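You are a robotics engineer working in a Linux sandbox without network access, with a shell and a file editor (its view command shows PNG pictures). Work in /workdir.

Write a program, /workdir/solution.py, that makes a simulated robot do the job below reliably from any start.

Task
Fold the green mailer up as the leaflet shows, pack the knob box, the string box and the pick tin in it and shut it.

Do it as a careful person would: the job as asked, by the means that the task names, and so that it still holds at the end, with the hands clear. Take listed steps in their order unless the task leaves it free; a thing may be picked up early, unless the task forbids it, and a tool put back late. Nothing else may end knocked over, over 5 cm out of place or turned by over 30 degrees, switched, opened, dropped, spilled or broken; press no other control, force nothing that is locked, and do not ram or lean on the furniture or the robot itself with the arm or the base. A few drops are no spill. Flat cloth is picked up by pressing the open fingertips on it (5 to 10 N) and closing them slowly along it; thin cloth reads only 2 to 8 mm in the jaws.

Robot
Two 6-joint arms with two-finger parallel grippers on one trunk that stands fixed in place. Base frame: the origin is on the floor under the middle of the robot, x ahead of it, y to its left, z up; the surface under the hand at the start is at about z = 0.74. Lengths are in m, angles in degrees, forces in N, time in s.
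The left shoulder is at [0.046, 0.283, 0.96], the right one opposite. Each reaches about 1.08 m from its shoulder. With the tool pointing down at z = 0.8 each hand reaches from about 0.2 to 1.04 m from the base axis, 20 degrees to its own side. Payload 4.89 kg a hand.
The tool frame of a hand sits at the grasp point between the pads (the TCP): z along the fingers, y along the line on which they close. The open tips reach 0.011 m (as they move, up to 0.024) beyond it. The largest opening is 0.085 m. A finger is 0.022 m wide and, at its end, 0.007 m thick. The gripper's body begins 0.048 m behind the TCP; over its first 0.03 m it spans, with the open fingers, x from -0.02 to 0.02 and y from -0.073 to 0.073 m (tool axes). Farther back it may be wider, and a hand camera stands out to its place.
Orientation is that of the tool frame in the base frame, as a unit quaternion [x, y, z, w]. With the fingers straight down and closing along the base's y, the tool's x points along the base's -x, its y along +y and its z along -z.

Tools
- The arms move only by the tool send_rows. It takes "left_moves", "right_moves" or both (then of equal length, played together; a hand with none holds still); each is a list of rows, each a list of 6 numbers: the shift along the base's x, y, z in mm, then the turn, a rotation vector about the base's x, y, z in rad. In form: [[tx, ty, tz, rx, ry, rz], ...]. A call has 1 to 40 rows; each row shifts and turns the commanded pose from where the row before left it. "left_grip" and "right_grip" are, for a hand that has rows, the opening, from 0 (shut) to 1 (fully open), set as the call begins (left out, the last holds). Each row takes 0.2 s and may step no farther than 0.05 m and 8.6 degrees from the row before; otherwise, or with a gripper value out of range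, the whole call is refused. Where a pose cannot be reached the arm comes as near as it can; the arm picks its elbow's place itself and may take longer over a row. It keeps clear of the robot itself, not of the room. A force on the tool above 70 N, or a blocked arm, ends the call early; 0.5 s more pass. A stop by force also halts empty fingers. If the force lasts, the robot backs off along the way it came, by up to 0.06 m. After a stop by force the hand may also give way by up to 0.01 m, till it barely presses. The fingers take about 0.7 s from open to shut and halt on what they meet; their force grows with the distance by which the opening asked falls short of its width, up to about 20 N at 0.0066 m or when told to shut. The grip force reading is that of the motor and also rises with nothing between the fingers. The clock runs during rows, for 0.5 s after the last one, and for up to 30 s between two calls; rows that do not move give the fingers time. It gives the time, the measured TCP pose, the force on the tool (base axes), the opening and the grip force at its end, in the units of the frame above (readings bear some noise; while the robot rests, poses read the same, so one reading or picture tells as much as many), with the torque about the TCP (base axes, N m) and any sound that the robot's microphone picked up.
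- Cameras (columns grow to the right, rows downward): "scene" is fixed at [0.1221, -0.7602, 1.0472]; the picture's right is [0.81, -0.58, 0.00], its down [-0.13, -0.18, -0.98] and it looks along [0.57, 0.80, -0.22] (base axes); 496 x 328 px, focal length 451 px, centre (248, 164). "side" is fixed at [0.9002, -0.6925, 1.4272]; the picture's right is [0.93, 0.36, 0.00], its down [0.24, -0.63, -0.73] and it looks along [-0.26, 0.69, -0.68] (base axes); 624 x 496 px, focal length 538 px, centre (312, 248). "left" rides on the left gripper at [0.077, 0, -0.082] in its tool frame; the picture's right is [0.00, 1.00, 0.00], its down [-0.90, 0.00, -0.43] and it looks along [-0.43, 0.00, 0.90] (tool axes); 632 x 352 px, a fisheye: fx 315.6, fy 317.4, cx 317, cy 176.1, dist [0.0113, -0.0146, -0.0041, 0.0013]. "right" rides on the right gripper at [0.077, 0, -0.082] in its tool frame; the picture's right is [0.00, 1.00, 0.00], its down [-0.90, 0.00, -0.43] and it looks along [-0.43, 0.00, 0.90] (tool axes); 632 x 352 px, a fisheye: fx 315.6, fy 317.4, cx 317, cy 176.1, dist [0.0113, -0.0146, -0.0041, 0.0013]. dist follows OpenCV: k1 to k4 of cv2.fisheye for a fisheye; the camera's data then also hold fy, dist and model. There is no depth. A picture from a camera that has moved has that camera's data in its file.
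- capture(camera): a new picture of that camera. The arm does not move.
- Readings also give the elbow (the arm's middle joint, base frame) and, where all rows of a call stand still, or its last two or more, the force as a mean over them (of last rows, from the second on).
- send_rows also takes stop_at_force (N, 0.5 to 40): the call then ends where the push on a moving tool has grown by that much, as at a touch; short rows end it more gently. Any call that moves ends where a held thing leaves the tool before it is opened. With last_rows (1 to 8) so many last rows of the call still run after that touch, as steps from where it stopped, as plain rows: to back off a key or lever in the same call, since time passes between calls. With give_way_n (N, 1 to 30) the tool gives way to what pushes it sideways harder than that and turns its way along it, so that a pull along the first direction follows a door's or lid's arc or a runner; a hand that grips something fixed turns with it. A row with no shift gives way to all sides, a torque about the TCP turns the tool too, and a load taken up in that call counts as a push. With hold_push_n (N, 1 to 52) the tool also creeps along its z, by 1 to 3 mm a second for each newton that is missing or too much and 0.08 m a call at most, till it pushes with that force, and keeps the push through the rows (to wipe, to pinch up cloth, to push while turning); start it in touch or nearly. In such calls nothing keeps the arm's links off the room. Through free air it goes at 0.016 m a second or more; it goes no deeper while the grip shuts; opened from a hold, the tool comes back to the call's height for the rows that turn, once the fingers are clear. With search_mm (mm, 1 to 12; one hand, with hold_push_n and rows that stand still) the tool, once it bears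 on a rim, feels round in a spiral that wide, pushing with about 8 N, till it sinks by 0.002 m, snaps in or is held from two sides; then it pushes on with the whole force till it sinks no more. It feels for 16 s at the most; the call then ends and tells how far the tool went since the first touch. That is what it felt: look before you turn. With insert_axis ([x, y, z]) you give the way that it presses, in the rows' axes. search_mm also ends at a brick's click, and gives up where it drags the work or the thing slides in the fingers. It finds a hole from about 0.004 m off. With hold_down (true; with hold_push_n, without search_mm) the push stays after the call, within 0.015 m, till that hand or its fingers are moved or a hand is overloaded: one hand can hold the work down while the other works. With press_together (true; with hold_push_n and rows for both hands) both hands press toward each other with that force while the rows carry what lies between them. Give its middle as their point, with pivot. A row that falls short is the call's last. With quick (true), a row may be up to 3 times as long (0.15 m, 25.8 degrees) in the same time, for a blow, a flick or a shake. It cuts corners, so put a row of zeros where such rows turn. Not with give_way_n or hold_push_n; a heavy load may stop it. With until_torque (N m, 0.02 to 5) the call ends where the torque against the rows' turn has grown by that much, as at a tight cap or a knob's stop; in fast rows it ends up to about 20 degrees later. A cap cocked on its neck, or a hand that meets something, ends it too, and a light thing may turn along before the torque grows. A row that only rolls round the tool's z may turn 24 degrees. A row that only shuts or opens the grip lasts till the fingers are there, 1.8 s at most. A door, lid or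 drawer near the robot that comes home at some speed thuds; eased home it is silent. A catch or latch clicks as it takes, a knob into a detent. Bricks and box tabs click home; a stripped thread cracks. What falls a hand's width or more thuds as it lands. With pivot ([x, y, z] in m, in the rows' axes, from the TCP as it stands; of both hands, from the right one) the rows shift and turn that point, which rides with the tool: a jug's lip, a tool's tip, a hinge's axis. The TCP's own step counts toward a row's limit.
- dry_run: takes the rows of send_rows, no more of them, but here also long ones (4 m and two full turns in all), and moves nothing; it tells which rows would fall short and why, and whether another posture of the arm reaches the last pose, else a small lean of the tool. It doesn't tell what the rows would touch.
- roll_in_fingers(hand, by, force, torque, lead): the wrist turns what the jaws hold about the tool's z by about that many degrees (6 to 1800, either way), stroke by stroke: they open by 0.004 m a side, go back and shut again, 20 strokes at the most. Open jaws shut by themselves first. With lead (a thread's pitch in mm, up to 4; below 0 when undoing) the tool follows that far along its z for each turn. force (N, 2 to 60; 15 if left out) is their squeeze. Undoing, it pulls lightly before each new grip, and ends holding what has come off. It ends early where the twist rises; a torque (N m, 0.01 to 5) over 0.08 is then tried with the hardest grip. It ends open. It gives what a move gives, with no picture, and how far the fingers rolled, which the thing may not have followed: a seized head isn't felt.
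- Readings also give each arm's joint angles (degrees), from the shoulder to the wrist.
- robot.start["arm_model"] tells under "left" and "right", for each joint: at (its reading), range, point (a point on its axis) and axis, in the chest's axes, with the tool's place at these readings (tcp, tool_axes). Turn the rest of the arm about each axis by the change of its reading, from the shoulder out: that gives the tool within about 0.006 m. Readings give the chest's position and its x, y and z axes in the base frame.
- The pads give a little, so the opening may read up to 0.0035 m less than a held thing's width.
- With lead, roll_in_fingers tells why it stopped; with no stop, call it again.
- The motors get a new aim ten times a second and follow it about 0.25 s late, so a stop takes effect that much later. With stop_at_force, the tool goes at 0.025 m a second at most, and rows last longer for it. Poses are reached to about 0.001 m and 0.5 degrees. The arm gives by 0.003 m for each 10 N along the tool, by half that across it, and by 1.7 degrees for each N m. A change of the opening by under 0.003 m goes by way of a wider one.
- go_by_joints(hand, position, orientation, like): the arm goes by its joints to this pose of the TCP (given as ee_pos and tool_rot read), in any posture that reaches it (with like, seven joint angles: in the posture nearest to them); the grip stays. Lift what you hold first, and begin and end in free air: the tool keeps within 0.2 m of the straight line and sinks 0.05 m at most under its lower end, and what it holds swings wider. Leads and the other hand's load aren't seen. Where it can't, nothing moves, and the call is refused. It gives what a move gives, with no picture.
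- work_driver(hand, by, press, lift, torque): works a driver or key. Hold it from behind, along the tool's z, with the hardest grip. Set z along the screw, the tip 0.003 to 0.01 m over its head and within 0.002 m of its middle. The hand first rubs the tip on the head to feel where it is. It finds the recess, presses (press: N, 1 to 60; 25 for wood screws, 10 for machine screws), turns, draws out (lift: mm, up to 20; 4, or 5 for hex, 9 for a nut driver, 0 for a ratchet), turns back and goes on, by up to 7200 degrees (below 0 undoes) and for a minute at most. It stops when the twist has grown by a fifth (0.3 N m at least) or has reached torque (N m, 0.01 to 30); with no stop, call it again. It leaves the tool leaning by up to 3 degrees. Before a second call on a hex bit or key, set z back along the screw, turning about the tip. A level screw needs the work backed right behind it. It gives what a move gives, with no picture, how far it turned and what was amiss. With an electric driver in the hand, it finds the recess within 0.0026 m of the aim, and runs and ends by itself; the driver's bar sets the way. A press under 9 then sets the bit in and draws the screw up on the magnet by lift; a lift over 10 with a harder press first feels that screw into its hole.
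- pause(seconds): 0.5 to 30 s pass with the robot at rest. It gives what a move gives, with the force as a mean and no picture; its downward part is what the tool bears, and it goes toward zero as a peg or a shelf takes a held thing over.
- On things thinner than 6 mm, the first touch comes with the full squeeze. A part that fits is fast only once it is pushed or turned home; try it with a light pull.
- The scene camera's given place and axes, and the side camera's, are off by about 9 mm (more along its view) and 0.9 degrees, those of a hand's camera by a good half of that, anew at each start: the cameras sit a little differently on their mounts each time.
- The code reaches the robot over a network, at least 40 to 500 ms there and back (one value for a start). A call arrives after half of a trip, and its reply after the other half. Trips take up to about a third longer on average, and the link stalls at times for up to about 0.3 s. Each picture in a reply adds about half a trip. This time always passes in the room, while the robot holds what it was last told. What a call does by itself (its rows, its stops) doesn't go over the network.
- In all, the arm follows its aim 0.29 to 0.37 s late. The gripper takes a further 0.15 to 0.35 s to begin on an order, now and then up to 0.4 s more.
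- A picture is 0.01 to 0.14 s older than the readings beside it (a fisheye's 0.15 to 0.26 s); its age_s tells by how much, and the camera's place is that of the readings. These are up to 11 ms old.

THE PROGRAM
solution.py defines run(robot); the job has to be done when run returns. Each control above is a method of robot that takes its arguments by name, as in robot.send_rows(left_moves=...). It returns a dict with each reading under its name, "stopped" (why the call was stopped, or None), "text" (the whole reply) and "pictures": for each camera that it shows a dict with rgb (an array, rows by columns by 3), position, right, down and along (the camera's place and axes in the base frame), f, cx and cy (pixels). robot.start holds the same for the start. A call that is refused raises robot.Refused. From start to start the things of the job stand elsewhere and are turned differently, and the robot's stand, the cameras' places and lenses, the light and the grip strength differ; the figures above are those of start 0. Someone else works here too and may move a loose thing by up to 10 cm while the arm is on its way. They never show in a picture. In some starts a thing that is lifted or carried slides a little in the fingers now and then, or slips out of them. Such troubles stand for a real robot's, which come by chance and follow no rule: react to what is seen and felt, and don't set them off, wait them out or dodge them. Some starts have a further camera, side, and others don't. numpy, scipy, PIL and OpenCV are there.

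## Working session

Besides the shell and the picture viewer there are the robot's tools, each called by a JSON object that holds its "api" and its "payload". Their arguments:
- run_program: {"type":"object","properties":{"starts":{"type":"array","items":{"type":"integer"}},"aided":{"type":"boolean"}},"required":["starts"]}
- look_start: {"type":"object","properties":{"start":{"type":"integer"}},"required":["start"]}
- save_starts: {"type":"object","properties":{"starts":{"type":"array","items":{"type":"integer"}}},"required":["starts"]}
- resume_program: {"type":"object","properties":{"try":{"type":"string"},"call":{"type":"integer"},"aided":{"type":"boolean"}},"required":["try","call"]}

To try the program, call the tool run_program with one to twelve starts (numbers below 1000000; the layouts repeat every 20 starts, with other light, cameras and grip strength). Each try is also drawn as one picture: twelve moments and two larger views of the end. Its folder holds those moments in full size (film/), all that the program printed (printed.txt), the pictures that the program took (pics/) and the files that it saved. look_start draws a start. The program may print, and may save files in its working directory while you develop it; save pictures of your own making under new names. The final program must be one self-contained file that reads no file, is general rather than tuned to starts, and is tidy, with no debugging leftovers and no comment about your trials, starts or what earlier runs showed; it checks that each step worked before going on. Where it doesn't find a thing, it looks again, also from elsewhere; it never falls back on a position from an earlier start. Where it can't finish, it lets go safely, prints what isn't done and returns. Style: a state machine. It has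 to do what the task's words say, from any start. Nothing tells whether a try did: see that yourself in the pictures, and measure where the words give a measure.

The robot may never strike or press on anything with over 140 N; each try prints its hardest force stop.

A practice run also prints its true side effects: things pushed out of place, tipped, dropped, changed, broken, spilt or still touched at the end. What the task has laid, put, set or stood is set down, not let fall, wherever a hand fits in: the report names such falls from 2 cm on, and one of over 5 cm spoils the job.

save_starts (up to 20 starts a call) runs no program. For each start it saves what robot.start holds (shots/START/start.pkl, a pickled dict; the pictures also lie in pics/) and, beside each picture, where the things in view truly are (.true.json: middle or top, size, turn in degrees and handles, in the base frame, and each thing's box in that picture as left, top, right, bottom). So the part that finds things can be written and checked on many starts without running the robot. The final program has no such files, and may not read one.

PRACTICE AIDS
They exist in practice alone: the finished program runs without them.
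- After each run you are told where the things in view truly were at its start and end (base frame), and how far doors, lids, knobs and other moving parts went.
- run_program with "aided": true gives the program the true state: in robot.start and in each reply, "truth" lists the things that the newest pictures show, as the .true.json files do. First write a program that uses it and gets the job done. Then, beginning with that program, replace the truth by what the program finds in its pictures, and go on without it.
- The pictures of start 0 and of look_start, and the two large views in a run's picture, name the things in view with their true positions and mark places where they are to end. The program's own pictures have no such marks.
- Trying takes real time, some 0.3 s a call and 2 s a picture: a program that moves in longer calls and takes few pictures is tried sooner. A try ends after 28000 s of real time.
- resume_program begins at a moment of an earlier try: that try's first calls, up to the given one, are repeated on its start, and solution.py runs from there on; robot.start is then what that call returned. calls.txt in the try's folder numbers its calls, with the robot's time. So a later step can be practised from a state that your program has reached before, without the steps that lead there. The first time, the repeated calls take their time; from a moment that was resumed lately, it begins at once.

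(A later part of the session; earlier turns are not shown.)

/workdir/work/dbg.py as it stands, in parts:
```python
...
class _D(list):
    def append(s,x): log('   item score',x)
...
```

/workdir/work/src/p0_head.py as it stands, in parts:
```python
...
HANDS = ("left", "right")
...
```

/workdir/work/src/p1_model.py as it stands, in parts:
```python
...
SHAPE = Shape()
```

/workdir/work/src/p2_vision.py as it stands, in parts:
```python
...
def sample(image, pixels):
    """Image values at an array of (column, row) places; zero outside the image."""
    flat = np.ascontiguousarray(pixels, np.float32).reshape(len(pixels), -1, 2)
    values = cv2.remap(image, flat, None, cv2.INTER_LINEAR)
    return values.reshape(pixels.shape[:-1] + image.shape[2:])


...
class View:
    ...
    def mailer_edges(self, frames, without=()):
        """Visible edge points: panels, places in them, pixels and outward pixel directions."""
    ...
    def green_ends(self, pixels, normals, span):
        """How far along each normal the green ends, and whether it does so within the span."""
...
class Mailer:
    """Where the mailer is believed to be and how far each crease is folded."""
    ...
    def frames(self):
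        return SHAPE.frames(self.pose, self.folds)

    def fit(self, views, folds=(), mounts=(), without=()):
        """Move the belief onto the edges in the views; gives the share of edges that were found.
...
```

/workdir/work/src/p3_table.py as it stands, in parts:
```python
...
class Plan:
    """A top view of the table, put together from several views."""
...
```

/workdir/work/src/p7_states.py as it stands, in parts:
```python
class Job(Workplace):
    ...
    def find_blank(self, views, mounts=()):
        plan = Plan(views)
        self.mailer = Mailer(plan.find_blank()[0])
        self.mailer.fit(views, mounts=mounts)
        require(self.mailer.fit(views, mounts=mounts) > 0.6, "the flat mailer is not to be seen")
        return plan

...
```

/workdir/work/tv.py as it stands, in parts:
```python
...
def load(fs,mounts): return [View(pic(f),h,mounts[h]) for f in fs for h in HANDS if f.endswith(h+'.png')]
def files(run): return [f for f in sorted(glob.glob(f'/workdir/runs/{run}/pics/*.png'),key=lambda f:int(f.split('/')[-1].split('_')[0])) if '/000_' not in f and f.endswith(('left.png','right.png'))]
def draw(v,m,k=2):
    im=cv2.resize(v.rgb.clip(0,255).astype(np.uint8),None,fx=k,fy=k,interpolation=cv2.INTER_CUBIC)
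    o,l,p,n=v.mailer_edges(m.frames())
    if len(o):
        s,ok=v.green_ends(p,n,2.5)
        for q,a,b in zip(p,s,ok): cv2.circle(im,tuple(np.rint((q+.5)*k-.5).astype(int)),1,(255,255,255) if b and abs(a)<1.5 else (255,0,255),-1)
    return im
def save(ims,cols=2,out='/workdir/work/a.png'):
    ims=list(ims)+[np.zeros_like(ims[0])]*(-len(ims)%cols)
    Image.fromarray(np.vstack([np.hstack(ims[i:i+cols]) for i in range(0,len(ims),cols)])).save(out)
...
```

View /workdir/work/a.png

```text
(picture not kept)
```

```bash
cd /workdir/work; cat src/p1_model.py src/p2_vision.py
```

```text
# ---------------------------------------------------------------- the mailer's shape

CARD = 3.0
Panel = namedtuple("Panel", "name parent hinge outward outline")


def _panels():
    def across(half):
        return half + [(-x, y) for x, y in reversed(half)]

    notch = [(11.2 * np.cos(a), -112.2 + 11.2 * np.sin(a)) for a in np.radians([0, 25, 50, 75])]
    panels = [
        Panel("floor", None, None, None, across([(98.3, -51.6), (98.3, 51.6)])),
        Panel("front", "floor", (0, -51.6), (0, -1),
              across(notch[::-1] + [(95, -112.2), (95, -51.6)])),
        Panel("back", "floor", (0, 51.6), (0, 1), across([(95, 51.6), (95, 112.5)])),
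        Panel("lid", "back", (0, 112.5), (0, 1), across([(87.1, 112.5), (87.1, 212.3)])),
        Panel("tuck", "lid", (0, 212.3), (0, 1),
              across([(82.3, 212.3), (82.3, 247), (79.7, 256.5), (73, 264), (63, 267)])),
    ]
    ear = [(95, 53.7), (142, 56), (142, 94.4), (117, 109), (95, 110)]
    wing = [(87.1, 115.5), (102, 119.4), (119, 131.3), (139, 157.2), (139, 187.3), (87.1, 206.2)]
    for s in (1, -1):
        for name, parent, outline in (
            ("front ear", "front", [(x, -y) for x, y in reversed(ear)]),
            ("back ear", "back", ear),
            ("wing", "lid", wing),
            ("outer", "floor", [(98.3, -52.5), (159.6, -52.5), (159.6, 52.5), (98.3, 52.5)]),
            ("top", ("outer", s), [(159.6, -48.6), (166.2, -48.6), (166.2, 48.6), (159.6, 48.6)]),
            ("inner", ("top", s), [(166.2, -48.6), (225.6, -45.6), (225.6, 45.6), (166.2, 48.6)]),
        ):
            panels.append(Panel((name, s), parent, (s * outline[0][0], 0), (s, 0),
                                [(s * x, y) for x, y in outline][::s]))
    return panels


class Shape:
    """The blank as hinged panels, with points spaced along every panel's edges."""

    CELL, REACH = 0.5, 300

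    def __init__(self):
        self.panels = _panels()
        self.index = {p.name: i for i, p in enumerate(self.panels)}
        self.chart = np.full((int(2 * self.REACH / self.CELL),) * 2, 255, np.uint8)
        points, normals, owners = [], [], []
        for i, panel in enumerate(self.panels):
            corners = np.array(panel.outline, float)
            cv2.fillPoly(self.chart, [np.rint((corners + self.REACH) / self.CELL).astype(np.int32)], i)
            for a, b in zip(corners, np.roll(corners, -1, 0)):
                n = max(1, int(np.linalg.norm(b - a) / 6))
                points += [a + (b - a) * (k + 1) / (n + 1) for k in range(n)]
                normals += [unit([b[1] - a[1], a[0] - b[0]])] * n
                owners += [i] * n
        self.points, self.normals, self.owner = map(np.array, (points, normals, owners))
        self.cut = self.panel_at(self.points + self.normals) == 255

    def panel_at(self, points):
        cell = np.clip(np.rint((points + self.REACH) / self.CELL), 0, len(self.chart) - 1).astype(int)
        return self.chart[cell[..., 1], cell[..., 0]]

    def borne_by(self, names):
        """Indices of the named panels and of all that hang on them."""
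        names = set(names)
        for panel in self.panels:
            if panel.parent in names:
                names.add(panel.name)
        return [self.index[name] for name in names]

    def frames(self, pose, folds):
        """Axes and origin of each panel's middle plane in table coordinates."""
        axes = [Rotation.from_euler("z", pose[2], degrees=True).as_matrix()]
        origins = [np.array([pose[0], pose[1], CARD / 2])]
        for panel in self.panels[1:]:
            k, (ox, oy) = self.index[panel.parent], panel.outward
            turn = cv2.Rodrigues(np.radians(folds.get(panel.name, 0.0)) * np.array([oy, -ox, 0.0]))[0]
            hinge = np.array([*panel.hinge, 0.0])
            origins.append(origins[k] + axes[k] @ (hinge - turn @ hinge))
            axes.append(axes[k] @ turn)
        return np.array(axes), np.array(origins)

    def hits(self, frames, eye, targets):
        """For each panel and target: the part of the way from the eye at which the ray meets it."""
        axes, origins = frames
        start = np.einsum("pij,pi->pj", axes, eye - origins)[:, None]
        way = (targets - eye) @ axes
        part = -start[..., 2] / np.where(abs(way[..., 2]) < 1e-9, 1e-9, way[..., 2])
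        met = self.panel_at(start[..., :2] + part[..., None] * way[..., :2])
        return np.where((met == np.arange(len(axes))[:, None]) & (part > 0), part, np.inf)

    def edges(self, frames, eye):
        """Edge points at which green should end as seen from the eye.

        Gives their panels, their places in those panels' frames, and the directions away
        from the green and along the edge.
        """
        axes, origins = frames[0][self.owner], frames[1][self.owner]
        middle = origins + np.einsum("nij,nj->ni", axes[:, :, :2], self.points)
        outward = np.einsum("nij,nj->ni", axes[:, :, :2], self.normals)
        sight = unit(eye - middle)
        face = axes[:, :, 2] * np.sign(np.sum(axes[:, :, 2] * sight, 1))[:, None]
        aside = unit(np.cross(np.cross(face, outward), sight))
        aside *= np.sign(np.sum(aside * outward, 1))[:, None]
        point = middle + CARD / 2 * np.where(self.cut[:, None], face, aside)
        distance = np.linalg.norm(eye - point, axis=1)
        inside = self.hits(frames, eye, point - 2 * aside)
        inside[self.owner, np.arange(len(point))] = np.inf
        outside = self.hits(frames, eye, point + 5 * aside).min(0)
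        in_view = np.minimum(inside.min(0), outside) > 1 - 4 / distance
        cut_shows = self.cut & (CARD * np.sum(outward * sight, 1) / distance > 0.006)
        keep = in_view & (np.isinf(outside) | cut_shows)
        local = np.einsum("nij,ni->nj", axes, point - origins)
        return self.owner[keep], local[keep], aside[keep], np.cross(face, outward)[keep]


SHAPE = Shape()


# ---------------------------------------------------------------- pictures

def sample(image, pixels):
    """Image values at an array of (column, row) places; zero outside the image."""
    flat = np.ascontiguousarray(pixels, np.float32).reshape(len(pixels), -1, 2)
    values = cv2.remap(image, flat, None, cv2.INTER_LINEAR)
    return values.reshape(pixels.shape[:-1] + image.shape[2:])


def disc(size):
    return cv2.getStructuringElement(cv2.MORPH_ELLIPSE, (size, size))


class View:
    """One picture of a hand camera. `mount` corrects the camera's stated place and axes."""

    def __init__(self, picture, hand, mount):
        self.hand, self.mount = hand, mount
        self.place = np.array(picture["position"]) * 1000 - TABLE_TOP
        self.axes = np.array([picture["right"], picture["down"], picture["along"]], float)
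        self.focal = np.array([picture["f"], picture["fy"]])
        self.centre = np.array([picture["cx"], picture["cy"]])
        self.lens = np.r_[picture["dist"][::-1], 1]
        self.rgb = cv2.GaussianBlur(np.asarray(picture["rgb"], np.float32), (0, 0), 0.6)
        r, g, b = cv2.split(self.rgb)
        other = np.maximum(r, b)
        self.green = np.clip(((g - other) / (g + other + 16) - 0.03) / 0.07, 0, 1)
        warm = (r > g) & (g > 1.2 * b) & (r > 90) & (r < 250)
        self.wood = np.median(self.rgb[warm], 0) if warm.any() else np.array([220, 180, 120.0])
        self.card = g - np.float32(self.wood[1] / self.wood[0]) * r
        dark = np.uint8((np.maximum(g, other) < 75) & (self.green < 0.3) & (b < r + 12) & (r < 2 * g + 8))
        self.robot = cv2.dilate(cv2.morphologyEx(dark, cv2.MORPH_OPEN, disc(11)), disc(9))
        self.clear = np.pad(1 - self.robot[4:-4, 4:-4], 4).astype(np.float32)

    def unmasked(self):
        """For an item just below the fingers: they hide none of it, and in their shade it is as dark as they."""
        self.clear[:] = 1
        return self

    def tint(self):
        """Log ratios of red and of blue to green, less those of the table's wood."""
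        level = np.log((self.rgb + 10) / np.float32(self.wood + 10))
        return level[..., 0] - level[..., 1], level[..., 2] - level[..., 1]

    def eye(self):
        return self.place + self.mount[:3] @ self.axes

    def project(self, points):
        axes = cv2.Rodrigues(np.radians(self.mount[3:]))[0] @ self.axes
        q = (points - self.eye()) @ axes.T
        angle = np.arctan2(np.hypot(q[..., 0], q[..., 1]), q[..., 2])
        radius = angle * np.polyval(self.lens, np.minimum(angle, 1.4) ** 2)
        return self.centre + self.focal * unit(q[..., :2]) * radius[..., None]

    def mailer_edges(self, frames, without=()):
        """Visible edge points: panels, places in them, pixels and outward pixel directions."""
        owner, local, aside, along = SHAPE.edges(frames, self.eye())
        points = on_panels(frames, owner, local)
        pixels = self.project(points)
        normals = unit(self.project(points + along) - pixels)[:, ::-1] * [1, -1]
        normals *= np.sign(np.sum(normals * (self.project(points + aside) - pixels), 1))[:, None]
        keep = (sample(self.clear, pixels) > 0.99) & ~np.isin(owner, without)
        return owner[keep], local[keep], pixels[keep], normals[keep]

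    def green_ends(self, pixels, normals, span):
        """How far along each normal the green ends, and whether it does so within the span."""
        steps = np.arange(-span - 2, span + 2.1, 0.5)
        line = pixels[:, None] + normals[:, None] * steps[:, None]
        card, green, clear = (sample(image, line) for image in (self.card, self.green, self.clear))
        steps = steps[4:-4]
        drop = np.maximum(card[:, 2:-6] - card[:, 6:-2], 0)
        valid = (green[:, :-8] > 0.6) & (green[:, 8:] < 0.5) & (clear[:, 8:] > 0.99)
        merit = drop * valid * np.exp(-(steps / span) ** 2)
        weight = drop ** 2 * (abs(steps - steps[merit.argmax(1), None]) <= 1.5) + 1e-9
        return (weight * steps).sum(1) / weight.sum(1), merit.max(1) > 1.5


def on_panels(frames, owner, local):
    return frames[1][owner] + np.einsum("nij,nj->ni", frames[0][owner], local)


# ---------------------------------------------------------------- seeing the mailer

class Mailer:
    """Where the mailer is believed to be and how far each crease is folded."""

    def __init__(self, pose):
        self.pose = np.array(pose, float)
        self.folds = {}

    def frames(self):
        return SHAPE.frames(self.pose, self.folds)

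    def fit(self, views, folds=(), mounts=(), without=()):
        """Move the belief onto the edges in the views; gives the share of edges that were found.

        `folds` names the creases, and `mounts` the camera corrections, that are adjusted too.
        """
        def read():
            return np.concatenate([self.pose, [self.folds.get(n, 0.0) for n in folds], *mounts])

        def write(values):
            self.pose = values[:3].copy()
            self.folds.update(zip(folds, values[3:]))
            for k, mount in enumerate(mounts):
                mount[:] = values[3 + len(folds) + 6 * k:][:6]

        def misses(values, matches):
            write(values)
            frames = self.frames()
            return np.concatenate([np.sum((v.project(on_panels(frames, o, p)) - seen) * n, 1)
                                   for v, o, p, seen, n in matches])

        prior = values = read()
        spread = np.array([15, 15, 8] + [3] * len(folds) + [2, 2, 2, 0.3, 0.3, 0.3] * len(mounts))
        for span in (12, 7, 4, 2.5, 2.5):
            frames, matches, expected = self.frames(), [], 0
            for view in views:
                owner, local, pixels, normals = view.mailer_edges(frames, without)
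                if len(owner):
                    shift, ok = view.green_ends(pixels, normals, span)
                    seen = pixels + normals * shift[:, None]
                    matches.append((view, owner[ok], local[ok], seen[ok], normals[ok]))
                    expected += len(owner)
            if sum(len(m[1]) for m in matches) < 25:
                write(prior)
                return 0.0
            miss = misses(values, matches)
            slopes = np.array([(misses(values + d, matches) - miss) / 0.02
                               for d in 0.02 * np.eye(len(values))]).T
            step = np.zeros(len(values))
            for scale in np.geomspace(span, max(span / 8, 0.5), 6):
                weighted = slopes.T / (1 + ((miss + slopes @ step) / scale) ** 2)
                step = -np.linalg.solve(weighted @ slopes + np.diag(spread ** -2.0),
                                        weighted @ miss + (values - prior) / spread ** 2)
            values = values + step
            miss = misses(values, matches)
        return np.sum(abs(miss) < 1.5) / expected

    def measure(self, views, name, low, high):
        """Find a crease's angle by trying all in a range; tells whether its panels were seen."""
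        before, borne, results = self.folds.get(name, 0.0), SHAPE.borne_by([name]), []
        for angle in np.arange(low, high + 1, 1.0 if len(borne) > 3 else 2.0):
            self.folds[name] = angle
            frames, overall, own = self.frames(), 0.0, 0.0
            for view in views:
                owner, _, pixels, normals = view.mailer_edges(frames)
                if len(pixels):
                    shift, ok = view.green_ends(pixels, normals, 3)
                    merit = ok * np.exp(-(shift / 3) ** 2) - 0.3
                    overall += merit.sum()
                    own += merit[np.isin(owner, borne)].sum()
            results.append((overall, own, angle))
        _, score, angle = max(results)
        self.folds[name] = angle if score > 2 else before
        return score > 2

    def search(self, view, without=()):
        """Look for the mailer, folded as it is believed to be, all round its believed place."""
        frames = self.frames()
        owner, local, aside, _ = SHAPE.edges(frames, view.eye())
        keep = np.flatnonzero(~np.isin(owner, without))
        keep = keep[::1 + len(keep) // 90]
        probes = on_panels(frames, owner, local)[keep] + aside[keep] * np.array([-6, 6])[:, None, None]
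        shifts, results = lattice(-120, 120, -120, 120), []
        for turn in range(-36, 37, 4):
            pose = self.pose + [0, 0, turn]
            moved = np.repeat(probes[None], len(shifts), 0)
            moved[..., :2] = placed(unplaced(probes[..., :2], self.pose), pose) + shifts[:, None, None]
            green = sample(view.green, view.project(moved))
            score = np.sum(green[:, 0] * (1.3 - green[:, 1]), 1)
            results.append((score.max(), *(pose + [*shifts[score.argmax()], 0])))
        self.pose = np.array(max(results)[1:])

    def follow(self, views, without=()):
        """Bring the pose up to date, even if the mailer was moved; tells whether it was found."""
        score = self.fit(views, without=without)
        if score > 0.5 or (without and self.fit(views) > 0.5):
            return True
        nearby = self.pose
        self.search(views[-1], without)
        found = self.fit(views, without=without)
        if found < score:
            self.pose = nearby
        return max(found, score) > 0.5

    def point(self, name, x, y):
        """Where a point of the flat blank on that panel now is, in mailer coordinates."""
        axes, origins = SHAPE.frames((0, 0, 0), self.folds)
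        return origins[SHAPE.index[name]] + axes[SHAPE.index[name]] @ [x, y, 0]
```

```bash
cd /workdir/work; cat > t10.py <<'EOF'
from tv import *
run='054_start1113'
F=files(run); print([f.split('/')[-1] for f in F])
EOF
python t10.py; grep -n "def fold_back" -A62 src/p7_states.py
```

```text
['003_left.png', '004_right.png', '007_left.png', '008_right.png', '011_left.png', '012_right.png', '018_left.png', '030_left.png', '033_right.png', '034_left.png', '038_left.png', '039_right.png', '052_right.png', '053_left.png', '057_left.png', '058_right.png', '070_right.png', '071_left.png', '075_left.png', '076_right.png', '083_right.png', '084_left.png', '088_left.png', '089_right.png', '096_right.png', '097_left.png', '099_right.png', '101_left.png', '103_right.png', '104_left.png', '107_right.png', '108_left.png', '118_right.png', '132_right.png', '144_right.png', '158_right.png', '175_right.png', '182_right.png', '194_right.png', '207_right.png', '223_right.png', '234_right.png', '235_right.png', '236_right.png', '241_right.png', '242_right.png', '246_right.png', '252_left.png', '258_left.png', '263_left.png', '265_left.png', '269_left.png', '273_right.png', '281_right.png', '289_right.png', '303_right.png', '338_right.png', '340_right.png', '344_right.png', '346_right.png', '350_right.png', '352_right.png', '357_right.png', '359_right.png']
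249:    def fold_back(self):
250-        arms, folds = self.arms, self.mailer.folds
251-        first, last = stance((10, 10)), stance((10, 24))
252-
253-        def wall(angle, radius=138, rotation=first):
254-            return on_flap((20, 51.6, 1.5), (0, 1, 0), UP, angle, radius, rotation)
255-
256-        if folds["back"] < 45:  # The lid's weight would tip the mailer over while no hand is on it.
257-            self.hold(RIGHT, flap_hold(RIGHT)._replace(force=(ANY, ANY, 10)))
258-        self.steady(RIGHT, flap_hold(LEFT), {"back": (14, 100)})
259-        corner = [(20, *((60.6, -20.5) + 161 * heading(a))) for a in np.linspace(22, 80, 9)]
260-        arms.go("right", (210, 30, 140), ((200, 235, 140), first), (20, 235, 120), *corner,
261-                *map(wall, np.linspace(88, 143, 9)), rest=3)
262-        arms.go("right", *[wall(143 - 6 * t, 138 - 88 * t, blend(first, last, 1.5 * t))
263-                           for t in np.linspace(0, 1, 12)], rest=3)
264-        self.crease("right", 1, 160)
265-        arms.go("right", *[wall(137, 138 - 88 * t, blend(first, last, 1.5 * t)) for t in np.linspace(1, 0, 8)],
266-                *map(wall, np.linspace(130, 80, 8)), (20, 95, 235), (200, 60, 235), rest=0)
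267-        folds.update({"back": 88, "lid": 0, ("back ear", RIGHT): -30, ("back ear", LEFT): -30})
268-        self.inspect(RIGHT, {"back": (14, 104), "front": (60, 104)})
269-        require(folds["back"] > 77, "the back wall does not stand")
270-
271-    # ------------------------------------------------------------ ears and side walls
272-
273-    def fold_ears(self, side):
274-        hand, arms, folds = HAND_ON[side], self.arms, self.mailer.folds
275-
276-        def back_ear(angle):
277-            rotation = stance((45 * side, np.interp(angle, [0, 90], [5, -20])))
278-            return on_flap((95 * side, 51.6, 14), (side, 0, 0), (0, -1, 0), angle, 33, rotation)
279-
280-        def front_ear(angle):
281-            rotation = stance(heading(angle)[::-1] * [25 * side, -8])
282-            return on_flap((95 * side, -51.6, 12), (side, 0, 0), (0, 1, 0), angle, 33, rotation)
283-
284-        self.inspect(side)
285-        for name, ear, approach in (
286-            ("back ear", back_ear, [((200 * side, 115, 60), back_ear(-60)[1]), (120 * side, 115, 20)]),
287-            ("front ear", front_ear, [((170 * side, -110, 70), stance()),
288-                                      ((110 * side, -115, 30), front_ear(-60)[1])]),
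289-        ):
290-            panel = (name, side)
291-            self.steady(side, flap_hold(-side))
292-            for bend in (170, 175, 180):
293-                if folds[panel] > 87:
294-                    break
295-                arms.go(hand, *approach, *map(ear, np.linspace(-60, bend, 22)), rest=3)
296-                arms.go(hand, *map(ear, np.linspace(bend, 60, 8)), (170 * side, -15, 50), rest=0)
297-                self.inspect(side, {SHAPE.panels[SHAPE.index[panel]].parent: (72, 98), panel: (-60, 120)})
298-            require(82 < folds[panel] < 108, f"a {name} does not stay folded in")
299-
300-    def square_walls(self, side):
301-        """Stand both long walls upright, so that the side wall fits between them."""
302-        hand, arms, mailer = HAND_ON[side], self.arms, self.mailer
303-        for extra in (0, 2, 4, None):
304-            self.steady(side, inside_hold(-side), {"back": (70, 100), "front": (70, 100)})
305-            wing = mailer.point("lid", 0, 175)[1]
306-            if (mailer.folds["front"] > 87.5 and 50 < wing < 57) or extra is None:
307-                break
308-            if mailer.folds["front"] <= 87.5:
309-                arms.go(hand, ((170 * side, -90, 70), stance((25 * side, -10))), (76 * side, -90, 50),
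310-                        (76 * side, -70, 50))
311-                arms.go(hand, (76 * side, -60.5 + extra, 50), step=2, touch=2.5)
```

```bash
cd /workdir/work; cat > t10.py <<'EOF'
from tv import *
def calib(run,first,cal):
    F=files(run); P=lambda ns:[f for f in F if int(f.split('/')[-1][:3]) in ns]
    mounts={h:np.zeros(6) for h in HANDS}
    for ns in (first,cal):
        V=load(P(ns),mounts); m=Mailer(Plan(V).find_blank()[0]); m.fit(V,mounts=mounts.values()); print(m.fit(V,mounts=mounts.values()),m.pose)
    return m,mounts,P
if __name__=='__main__':
    m,mounts,P=calib('054_start1113',range(13),range(99,109))
    m.pose=np.array([493,-63,-87.]); 
    m.folds={'front':89.5,'back':88.4,'lid':0,'tuck':48.6,('front ear',1):89.4,('back ear',1):89.4,('front ear',-1):88.7,('back ear',-1):90.4,('outer',1):90,('top',1):88,('inner',1):92}
    ims=[]
    for n in (338,340,344,346):
        V=load(P([n]),mounts); print(n,m.fit(V),m.fit(V,['front','back','lid','tuck',('outer',1)]),m.pose,m.folds); ims.append(draw(V[0],m))
    save(ims[:2],1)
EOF
python t10.py
```

```text
0.9873317498020586 [719.1 -35.  131.2]
0.9647540983606557 [494.7 -64.6 -87.3]
338 0.5443037974683544 0.6962025316455697 [492.8 -58.9 -87.3] {'front': np.float64(89.19786552348184), 'back': np.float64(86.18911381738026), 'lid': np.float64(1.9254841026434977), 'tuck': np.float64(46.41925073364037), ('front ear', 1): 89.4, ('back ear', 1): 89.4, ('front ear', -1): 88.7, ('back ear', -1): 90.4, ('outer', 1): np.float64(90.91641997976467), ('top', 1): 88, ('inner', 1): 92}
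340 0.6282051282051282 0.6401673640167364 [493.2 -57.7 -87.4] {'front': np.float64(88.19584477401207), 'back': np.float64(85.13776734711288), 'lid': np.float64(5.94811535004167), 'tuck': np.float64(46.41925073364037), ('front ear', 1): 89.4, ('back ear', 1): 89.4, ('front ear', -1): 88.7, ('back ear', -1): 90.4, ('outer', 1): np.float64(92.07215590225141), ('top', 1): 88, ('inner', 1): 92}
344 0.5625 0.6859504132231405 [493.  -59.3 -87.3] {'front': np.float64(89.2223701199983), 'back': np.float64(84.76052427639101), 'lid': np.float64(4.424723593752212), 'tuck': np.float64(45.340317994967855), ('front ear', 1): 89.4, ('back ear', 1): 89.4, ('front ear', -1): 88.7, ('back ear', -1): 90.4, ('outer', 1): np.float64(91.38723824859409), ('top', 1): 88, ('inner', 1): 92}
346 0.614406779661017 0.6255144032921811 [493.1 -57.7 -87.4] {'front': np.float64(88.12415404446276), 'back': np.float64(83.8607661181065), 'lid': np.float64(8.270565319089588), 'tuck': np.float64(45.327562312381765), ('front ear', 1): 89.4, ('back ear', 1): 89.4, ('front ear', -1): 88.7, ('back ear', -1): 90.4, ('outer', 1): np.float64(91.43884830934118), ('top', 1): 88, ('inner', 1): 92}
```

View /workdir/work/a.png

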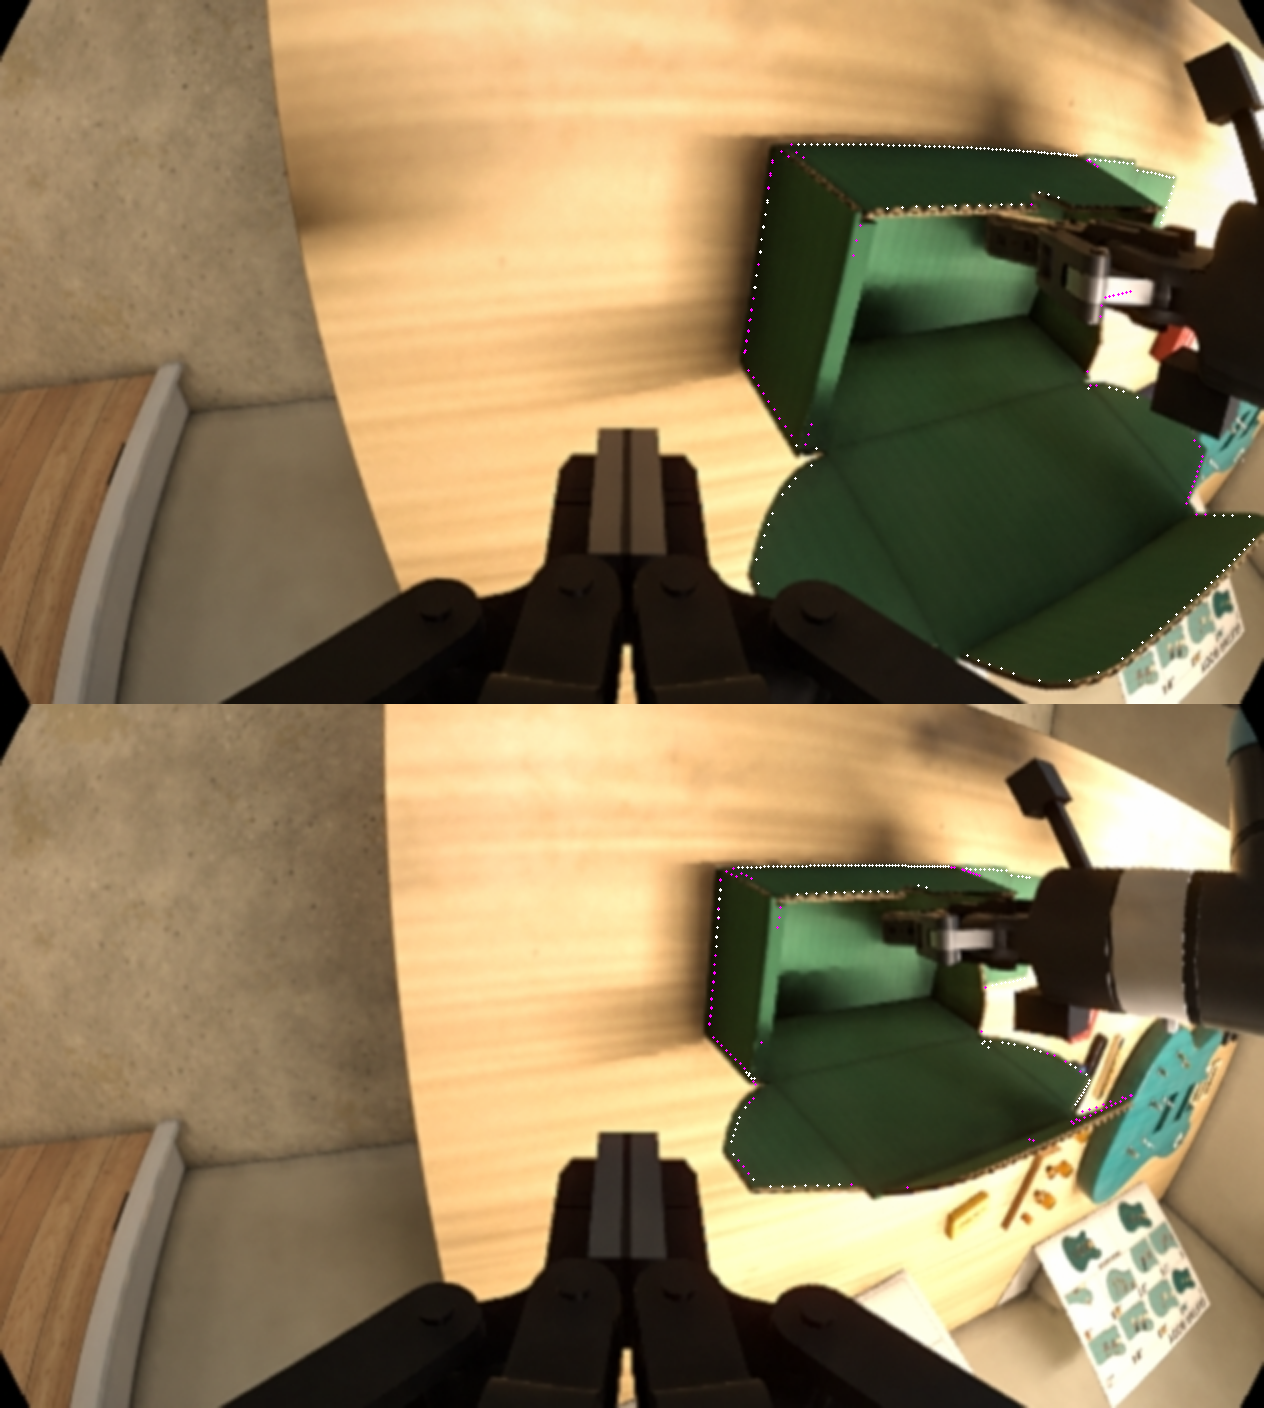

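```bash
cd /workdir/work; cat > t11.py <<'EOF'
from t10 import *
m,mounts,P=calib('054_start1113',range(13),range(99,109))
m.pose=np.array([493,-63,-87.3]); 
m.folds={'front':89.5,'back':88.4,'lid':0,'tuck':48.6,('front ear',1):89.4,('back ear',1):89.4,('front ear',-1):88.7,('back ear',-1):90.4,('outer',1):89.5,('top',1):88,('inner',1):92}
v=load(P([338]),mounts)[0]; print(mounts,v.wood)
o,l,p,n=v.mailer_edges(m.frames())
k=np.flatnonzero(o==SHAPE.index[('outer',1)])
s,ok=v.green_ends(p[k],n[k],7); print(s,ok*1)
s,ok=v.green_ends(p[k],n[k],3); print(s,ok*1)
for i in k[::5]:
    line=p[i]+n[i]*np.arange(-7,7.1,1)[:,None]
    c=sample(v.rgb,line); print(p[i]); print(' r',c[:,0].round().astype(int)); print(' g',c[:,1].round().astype(int)); print(' b',c[:,2].round().astype(int)); print(' green',sample(v.green,line),'card',sample(v.card,line))
save([draw(v,m,4)[240:1000,1380:1900],cv2.cvtColor(cv2.resize((v.green*255).astype(np.uint8),None,fx=4,fy=4),cv2.COLOR_GRAY2RGB)[240:1000,1380:1900]],2)
EOF
python t11.py
```

```text
0.9873317498020586 [719.1 -35.  131.2]
0.9647540983606557 [494.7 -64.6 -87.3]
{'left': array([-3.8, -0.6, -6.4, -0.3, -0.2,  0.2]), 'right': array([ 1.4,  1.3, -0.7,  0.3, -0.1,  0.2])} [156.5 130.7  95.6]
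[ 0.   0.  -6.2 -5.7 -5.8 -6.  -5.7 -5.9 -5.9 -6.  -5.7 -5.8 -6.1 -5.7 -6.3 -6.1 -5.8 -5.9 -6.4 -6.1 -5.7 -4.1 -4.5 -4.  -4.2 -3.7 -6.2 -6.  -6. ] [0 0 0 0 0 0 0 0 0 0 0 0 0 0 0 0 0 0 0 0 0 1 1 1 1 1 0 0 0]
[ 0.   0.   0.   0.   0.   0.  -3.  -3.  -3.  -3.  -2.5 -2.5 -2.4 -2.3 -2.2 -2.3 -2.2 -2.4 -2.3 -2.3 -2.3 -2.4 -2.3 -2.3 -2.4 -2.3 -2.3 -2.3 -2.3] [0 0 0 0 0 0 0 0 0 0 0 0 0 0 0 0 0 0 0 0 0 0 0 0 0 0 0 0 0]
[385.3  75.4]
 r [ 72  69  66  64  57  46  37  29  26  30  38  55  75  97 116]
 g [49 47 46 46 41 33 27 23 21 23 30 43 57 73 86]
 b [26 26 25 25 21 14  9  6  5  7 12 22 33 45 55]
 green [0. 0. 0. 0. 0. 0. 0. 0. 0. 0. 0. 0. 0. 0. 0.] card [-11.5 -10.4  -9.2  -7.7  -6.5  -5.3  -3.3  -1.9  -1.3  -1.7  -2.5  -3.7  -5.7  -8.2 -10.8]
[384.1 209.5]
 r [ 38  39  38  42  69 133 210 246 254 255 254 255 255 255 255]
 g [ 43  42  40  41  62 120 193 226 233 232 230 231 232 232 232]
 b [ 16  16  13  12  27  75 135 161 164 162 160 161 162 163 162]
 green [0.3 0.1 0.  0.  0.  0.  0.  0.  0.  0.  0.  0.  0.  0.  0. ] card [11.3 10.1  8.3  5.4  4.4  9.3 17.2 21.1 20.7 18.9 17.6 17.9 18.8 19.  18.8]
[371.8 189. ]
 r [ 28  30  29  31  51 102 166 214 231 238 244 250 252 254 254]
 g [ 32  32  30  28  39  79 130 168 180 185 191 197 201 204 205]
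 b [ 12  13  11   7  14  44  84 111 118 121 125 130 133 136 137]
 green [0.2 0.1 0.  0.  0.  0.  0.  0.  0.  0.  0.  0.  0.  0.  0. ] card [  7.9   7.6   5.7   1.7  -3.1  -6.8  -8.8 -11.3 -13.1 -13.5 -12.7 -11.8 -10.1  -8.3  -7.2]
[370.3 160.5]
 r [ 21  21  20  20  23  33  46  54  60  66  73  80  87  95 102]
 g [25 24 23 21 20 26 34 38 42 47 51 57 63 69 76]
 b [ 8  8  8  6  5 11 18 21 23 25 28 32 36 40 44]
 green [0.5 0.3 0.2 0.1 0.  0.  0.  0.  0.  0.  0.  0.  0.  0.  0. ] card [  7.3   6.7   6.1   4.4   1.3  -2.2  -5.1  -7.1  -8.1  -8.6  -9.3 -10.  -10.2  -9.7  -9.6]
[374.4 131.9]
 r [ 22  21  19  19  23  35  49  57  61  66  73  82  91  99 107]
 g [26 24 21 18 19 27 36 41 43 46 51 58 66 72 79]
 b [ 9  8  6  4  5 11 20 23 24 26 30 34 39 43 47]
 green [0.4 0.3 0.1 0.  0.  0.  0.  0.  0.  0.  0.  0.  0.  0.  0. ] card [  7.3   6.4   4.8   2.7   0.3  -2.1  -4.4  -6.4  -8.   -9.1  -9.8 -10.1 -10.2 -10.6 -11. ]
[378.6 100.2]
 r [ 23  22  21  21  27  41  56  65  70  75  79  85  91  98 107]
 g [28 27 24 21 23 31 41 45 48 51 55 60 65 72 79]
 b [ 9  8  7  6  7 14 22 24 26 28 30 34 37 41 46]
 green [0.7 0.6 0.3 0.  0.  0.  0.  0.  0.  0.  0.  0.  0.  0.  0. ] card [  8.9   8.3   6.7   3.8   0.4  -2.9  -6.1  -9.1 -10.7 -11.2 -11.3 -11.1 -10.6 -10.3 -10.2]
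```

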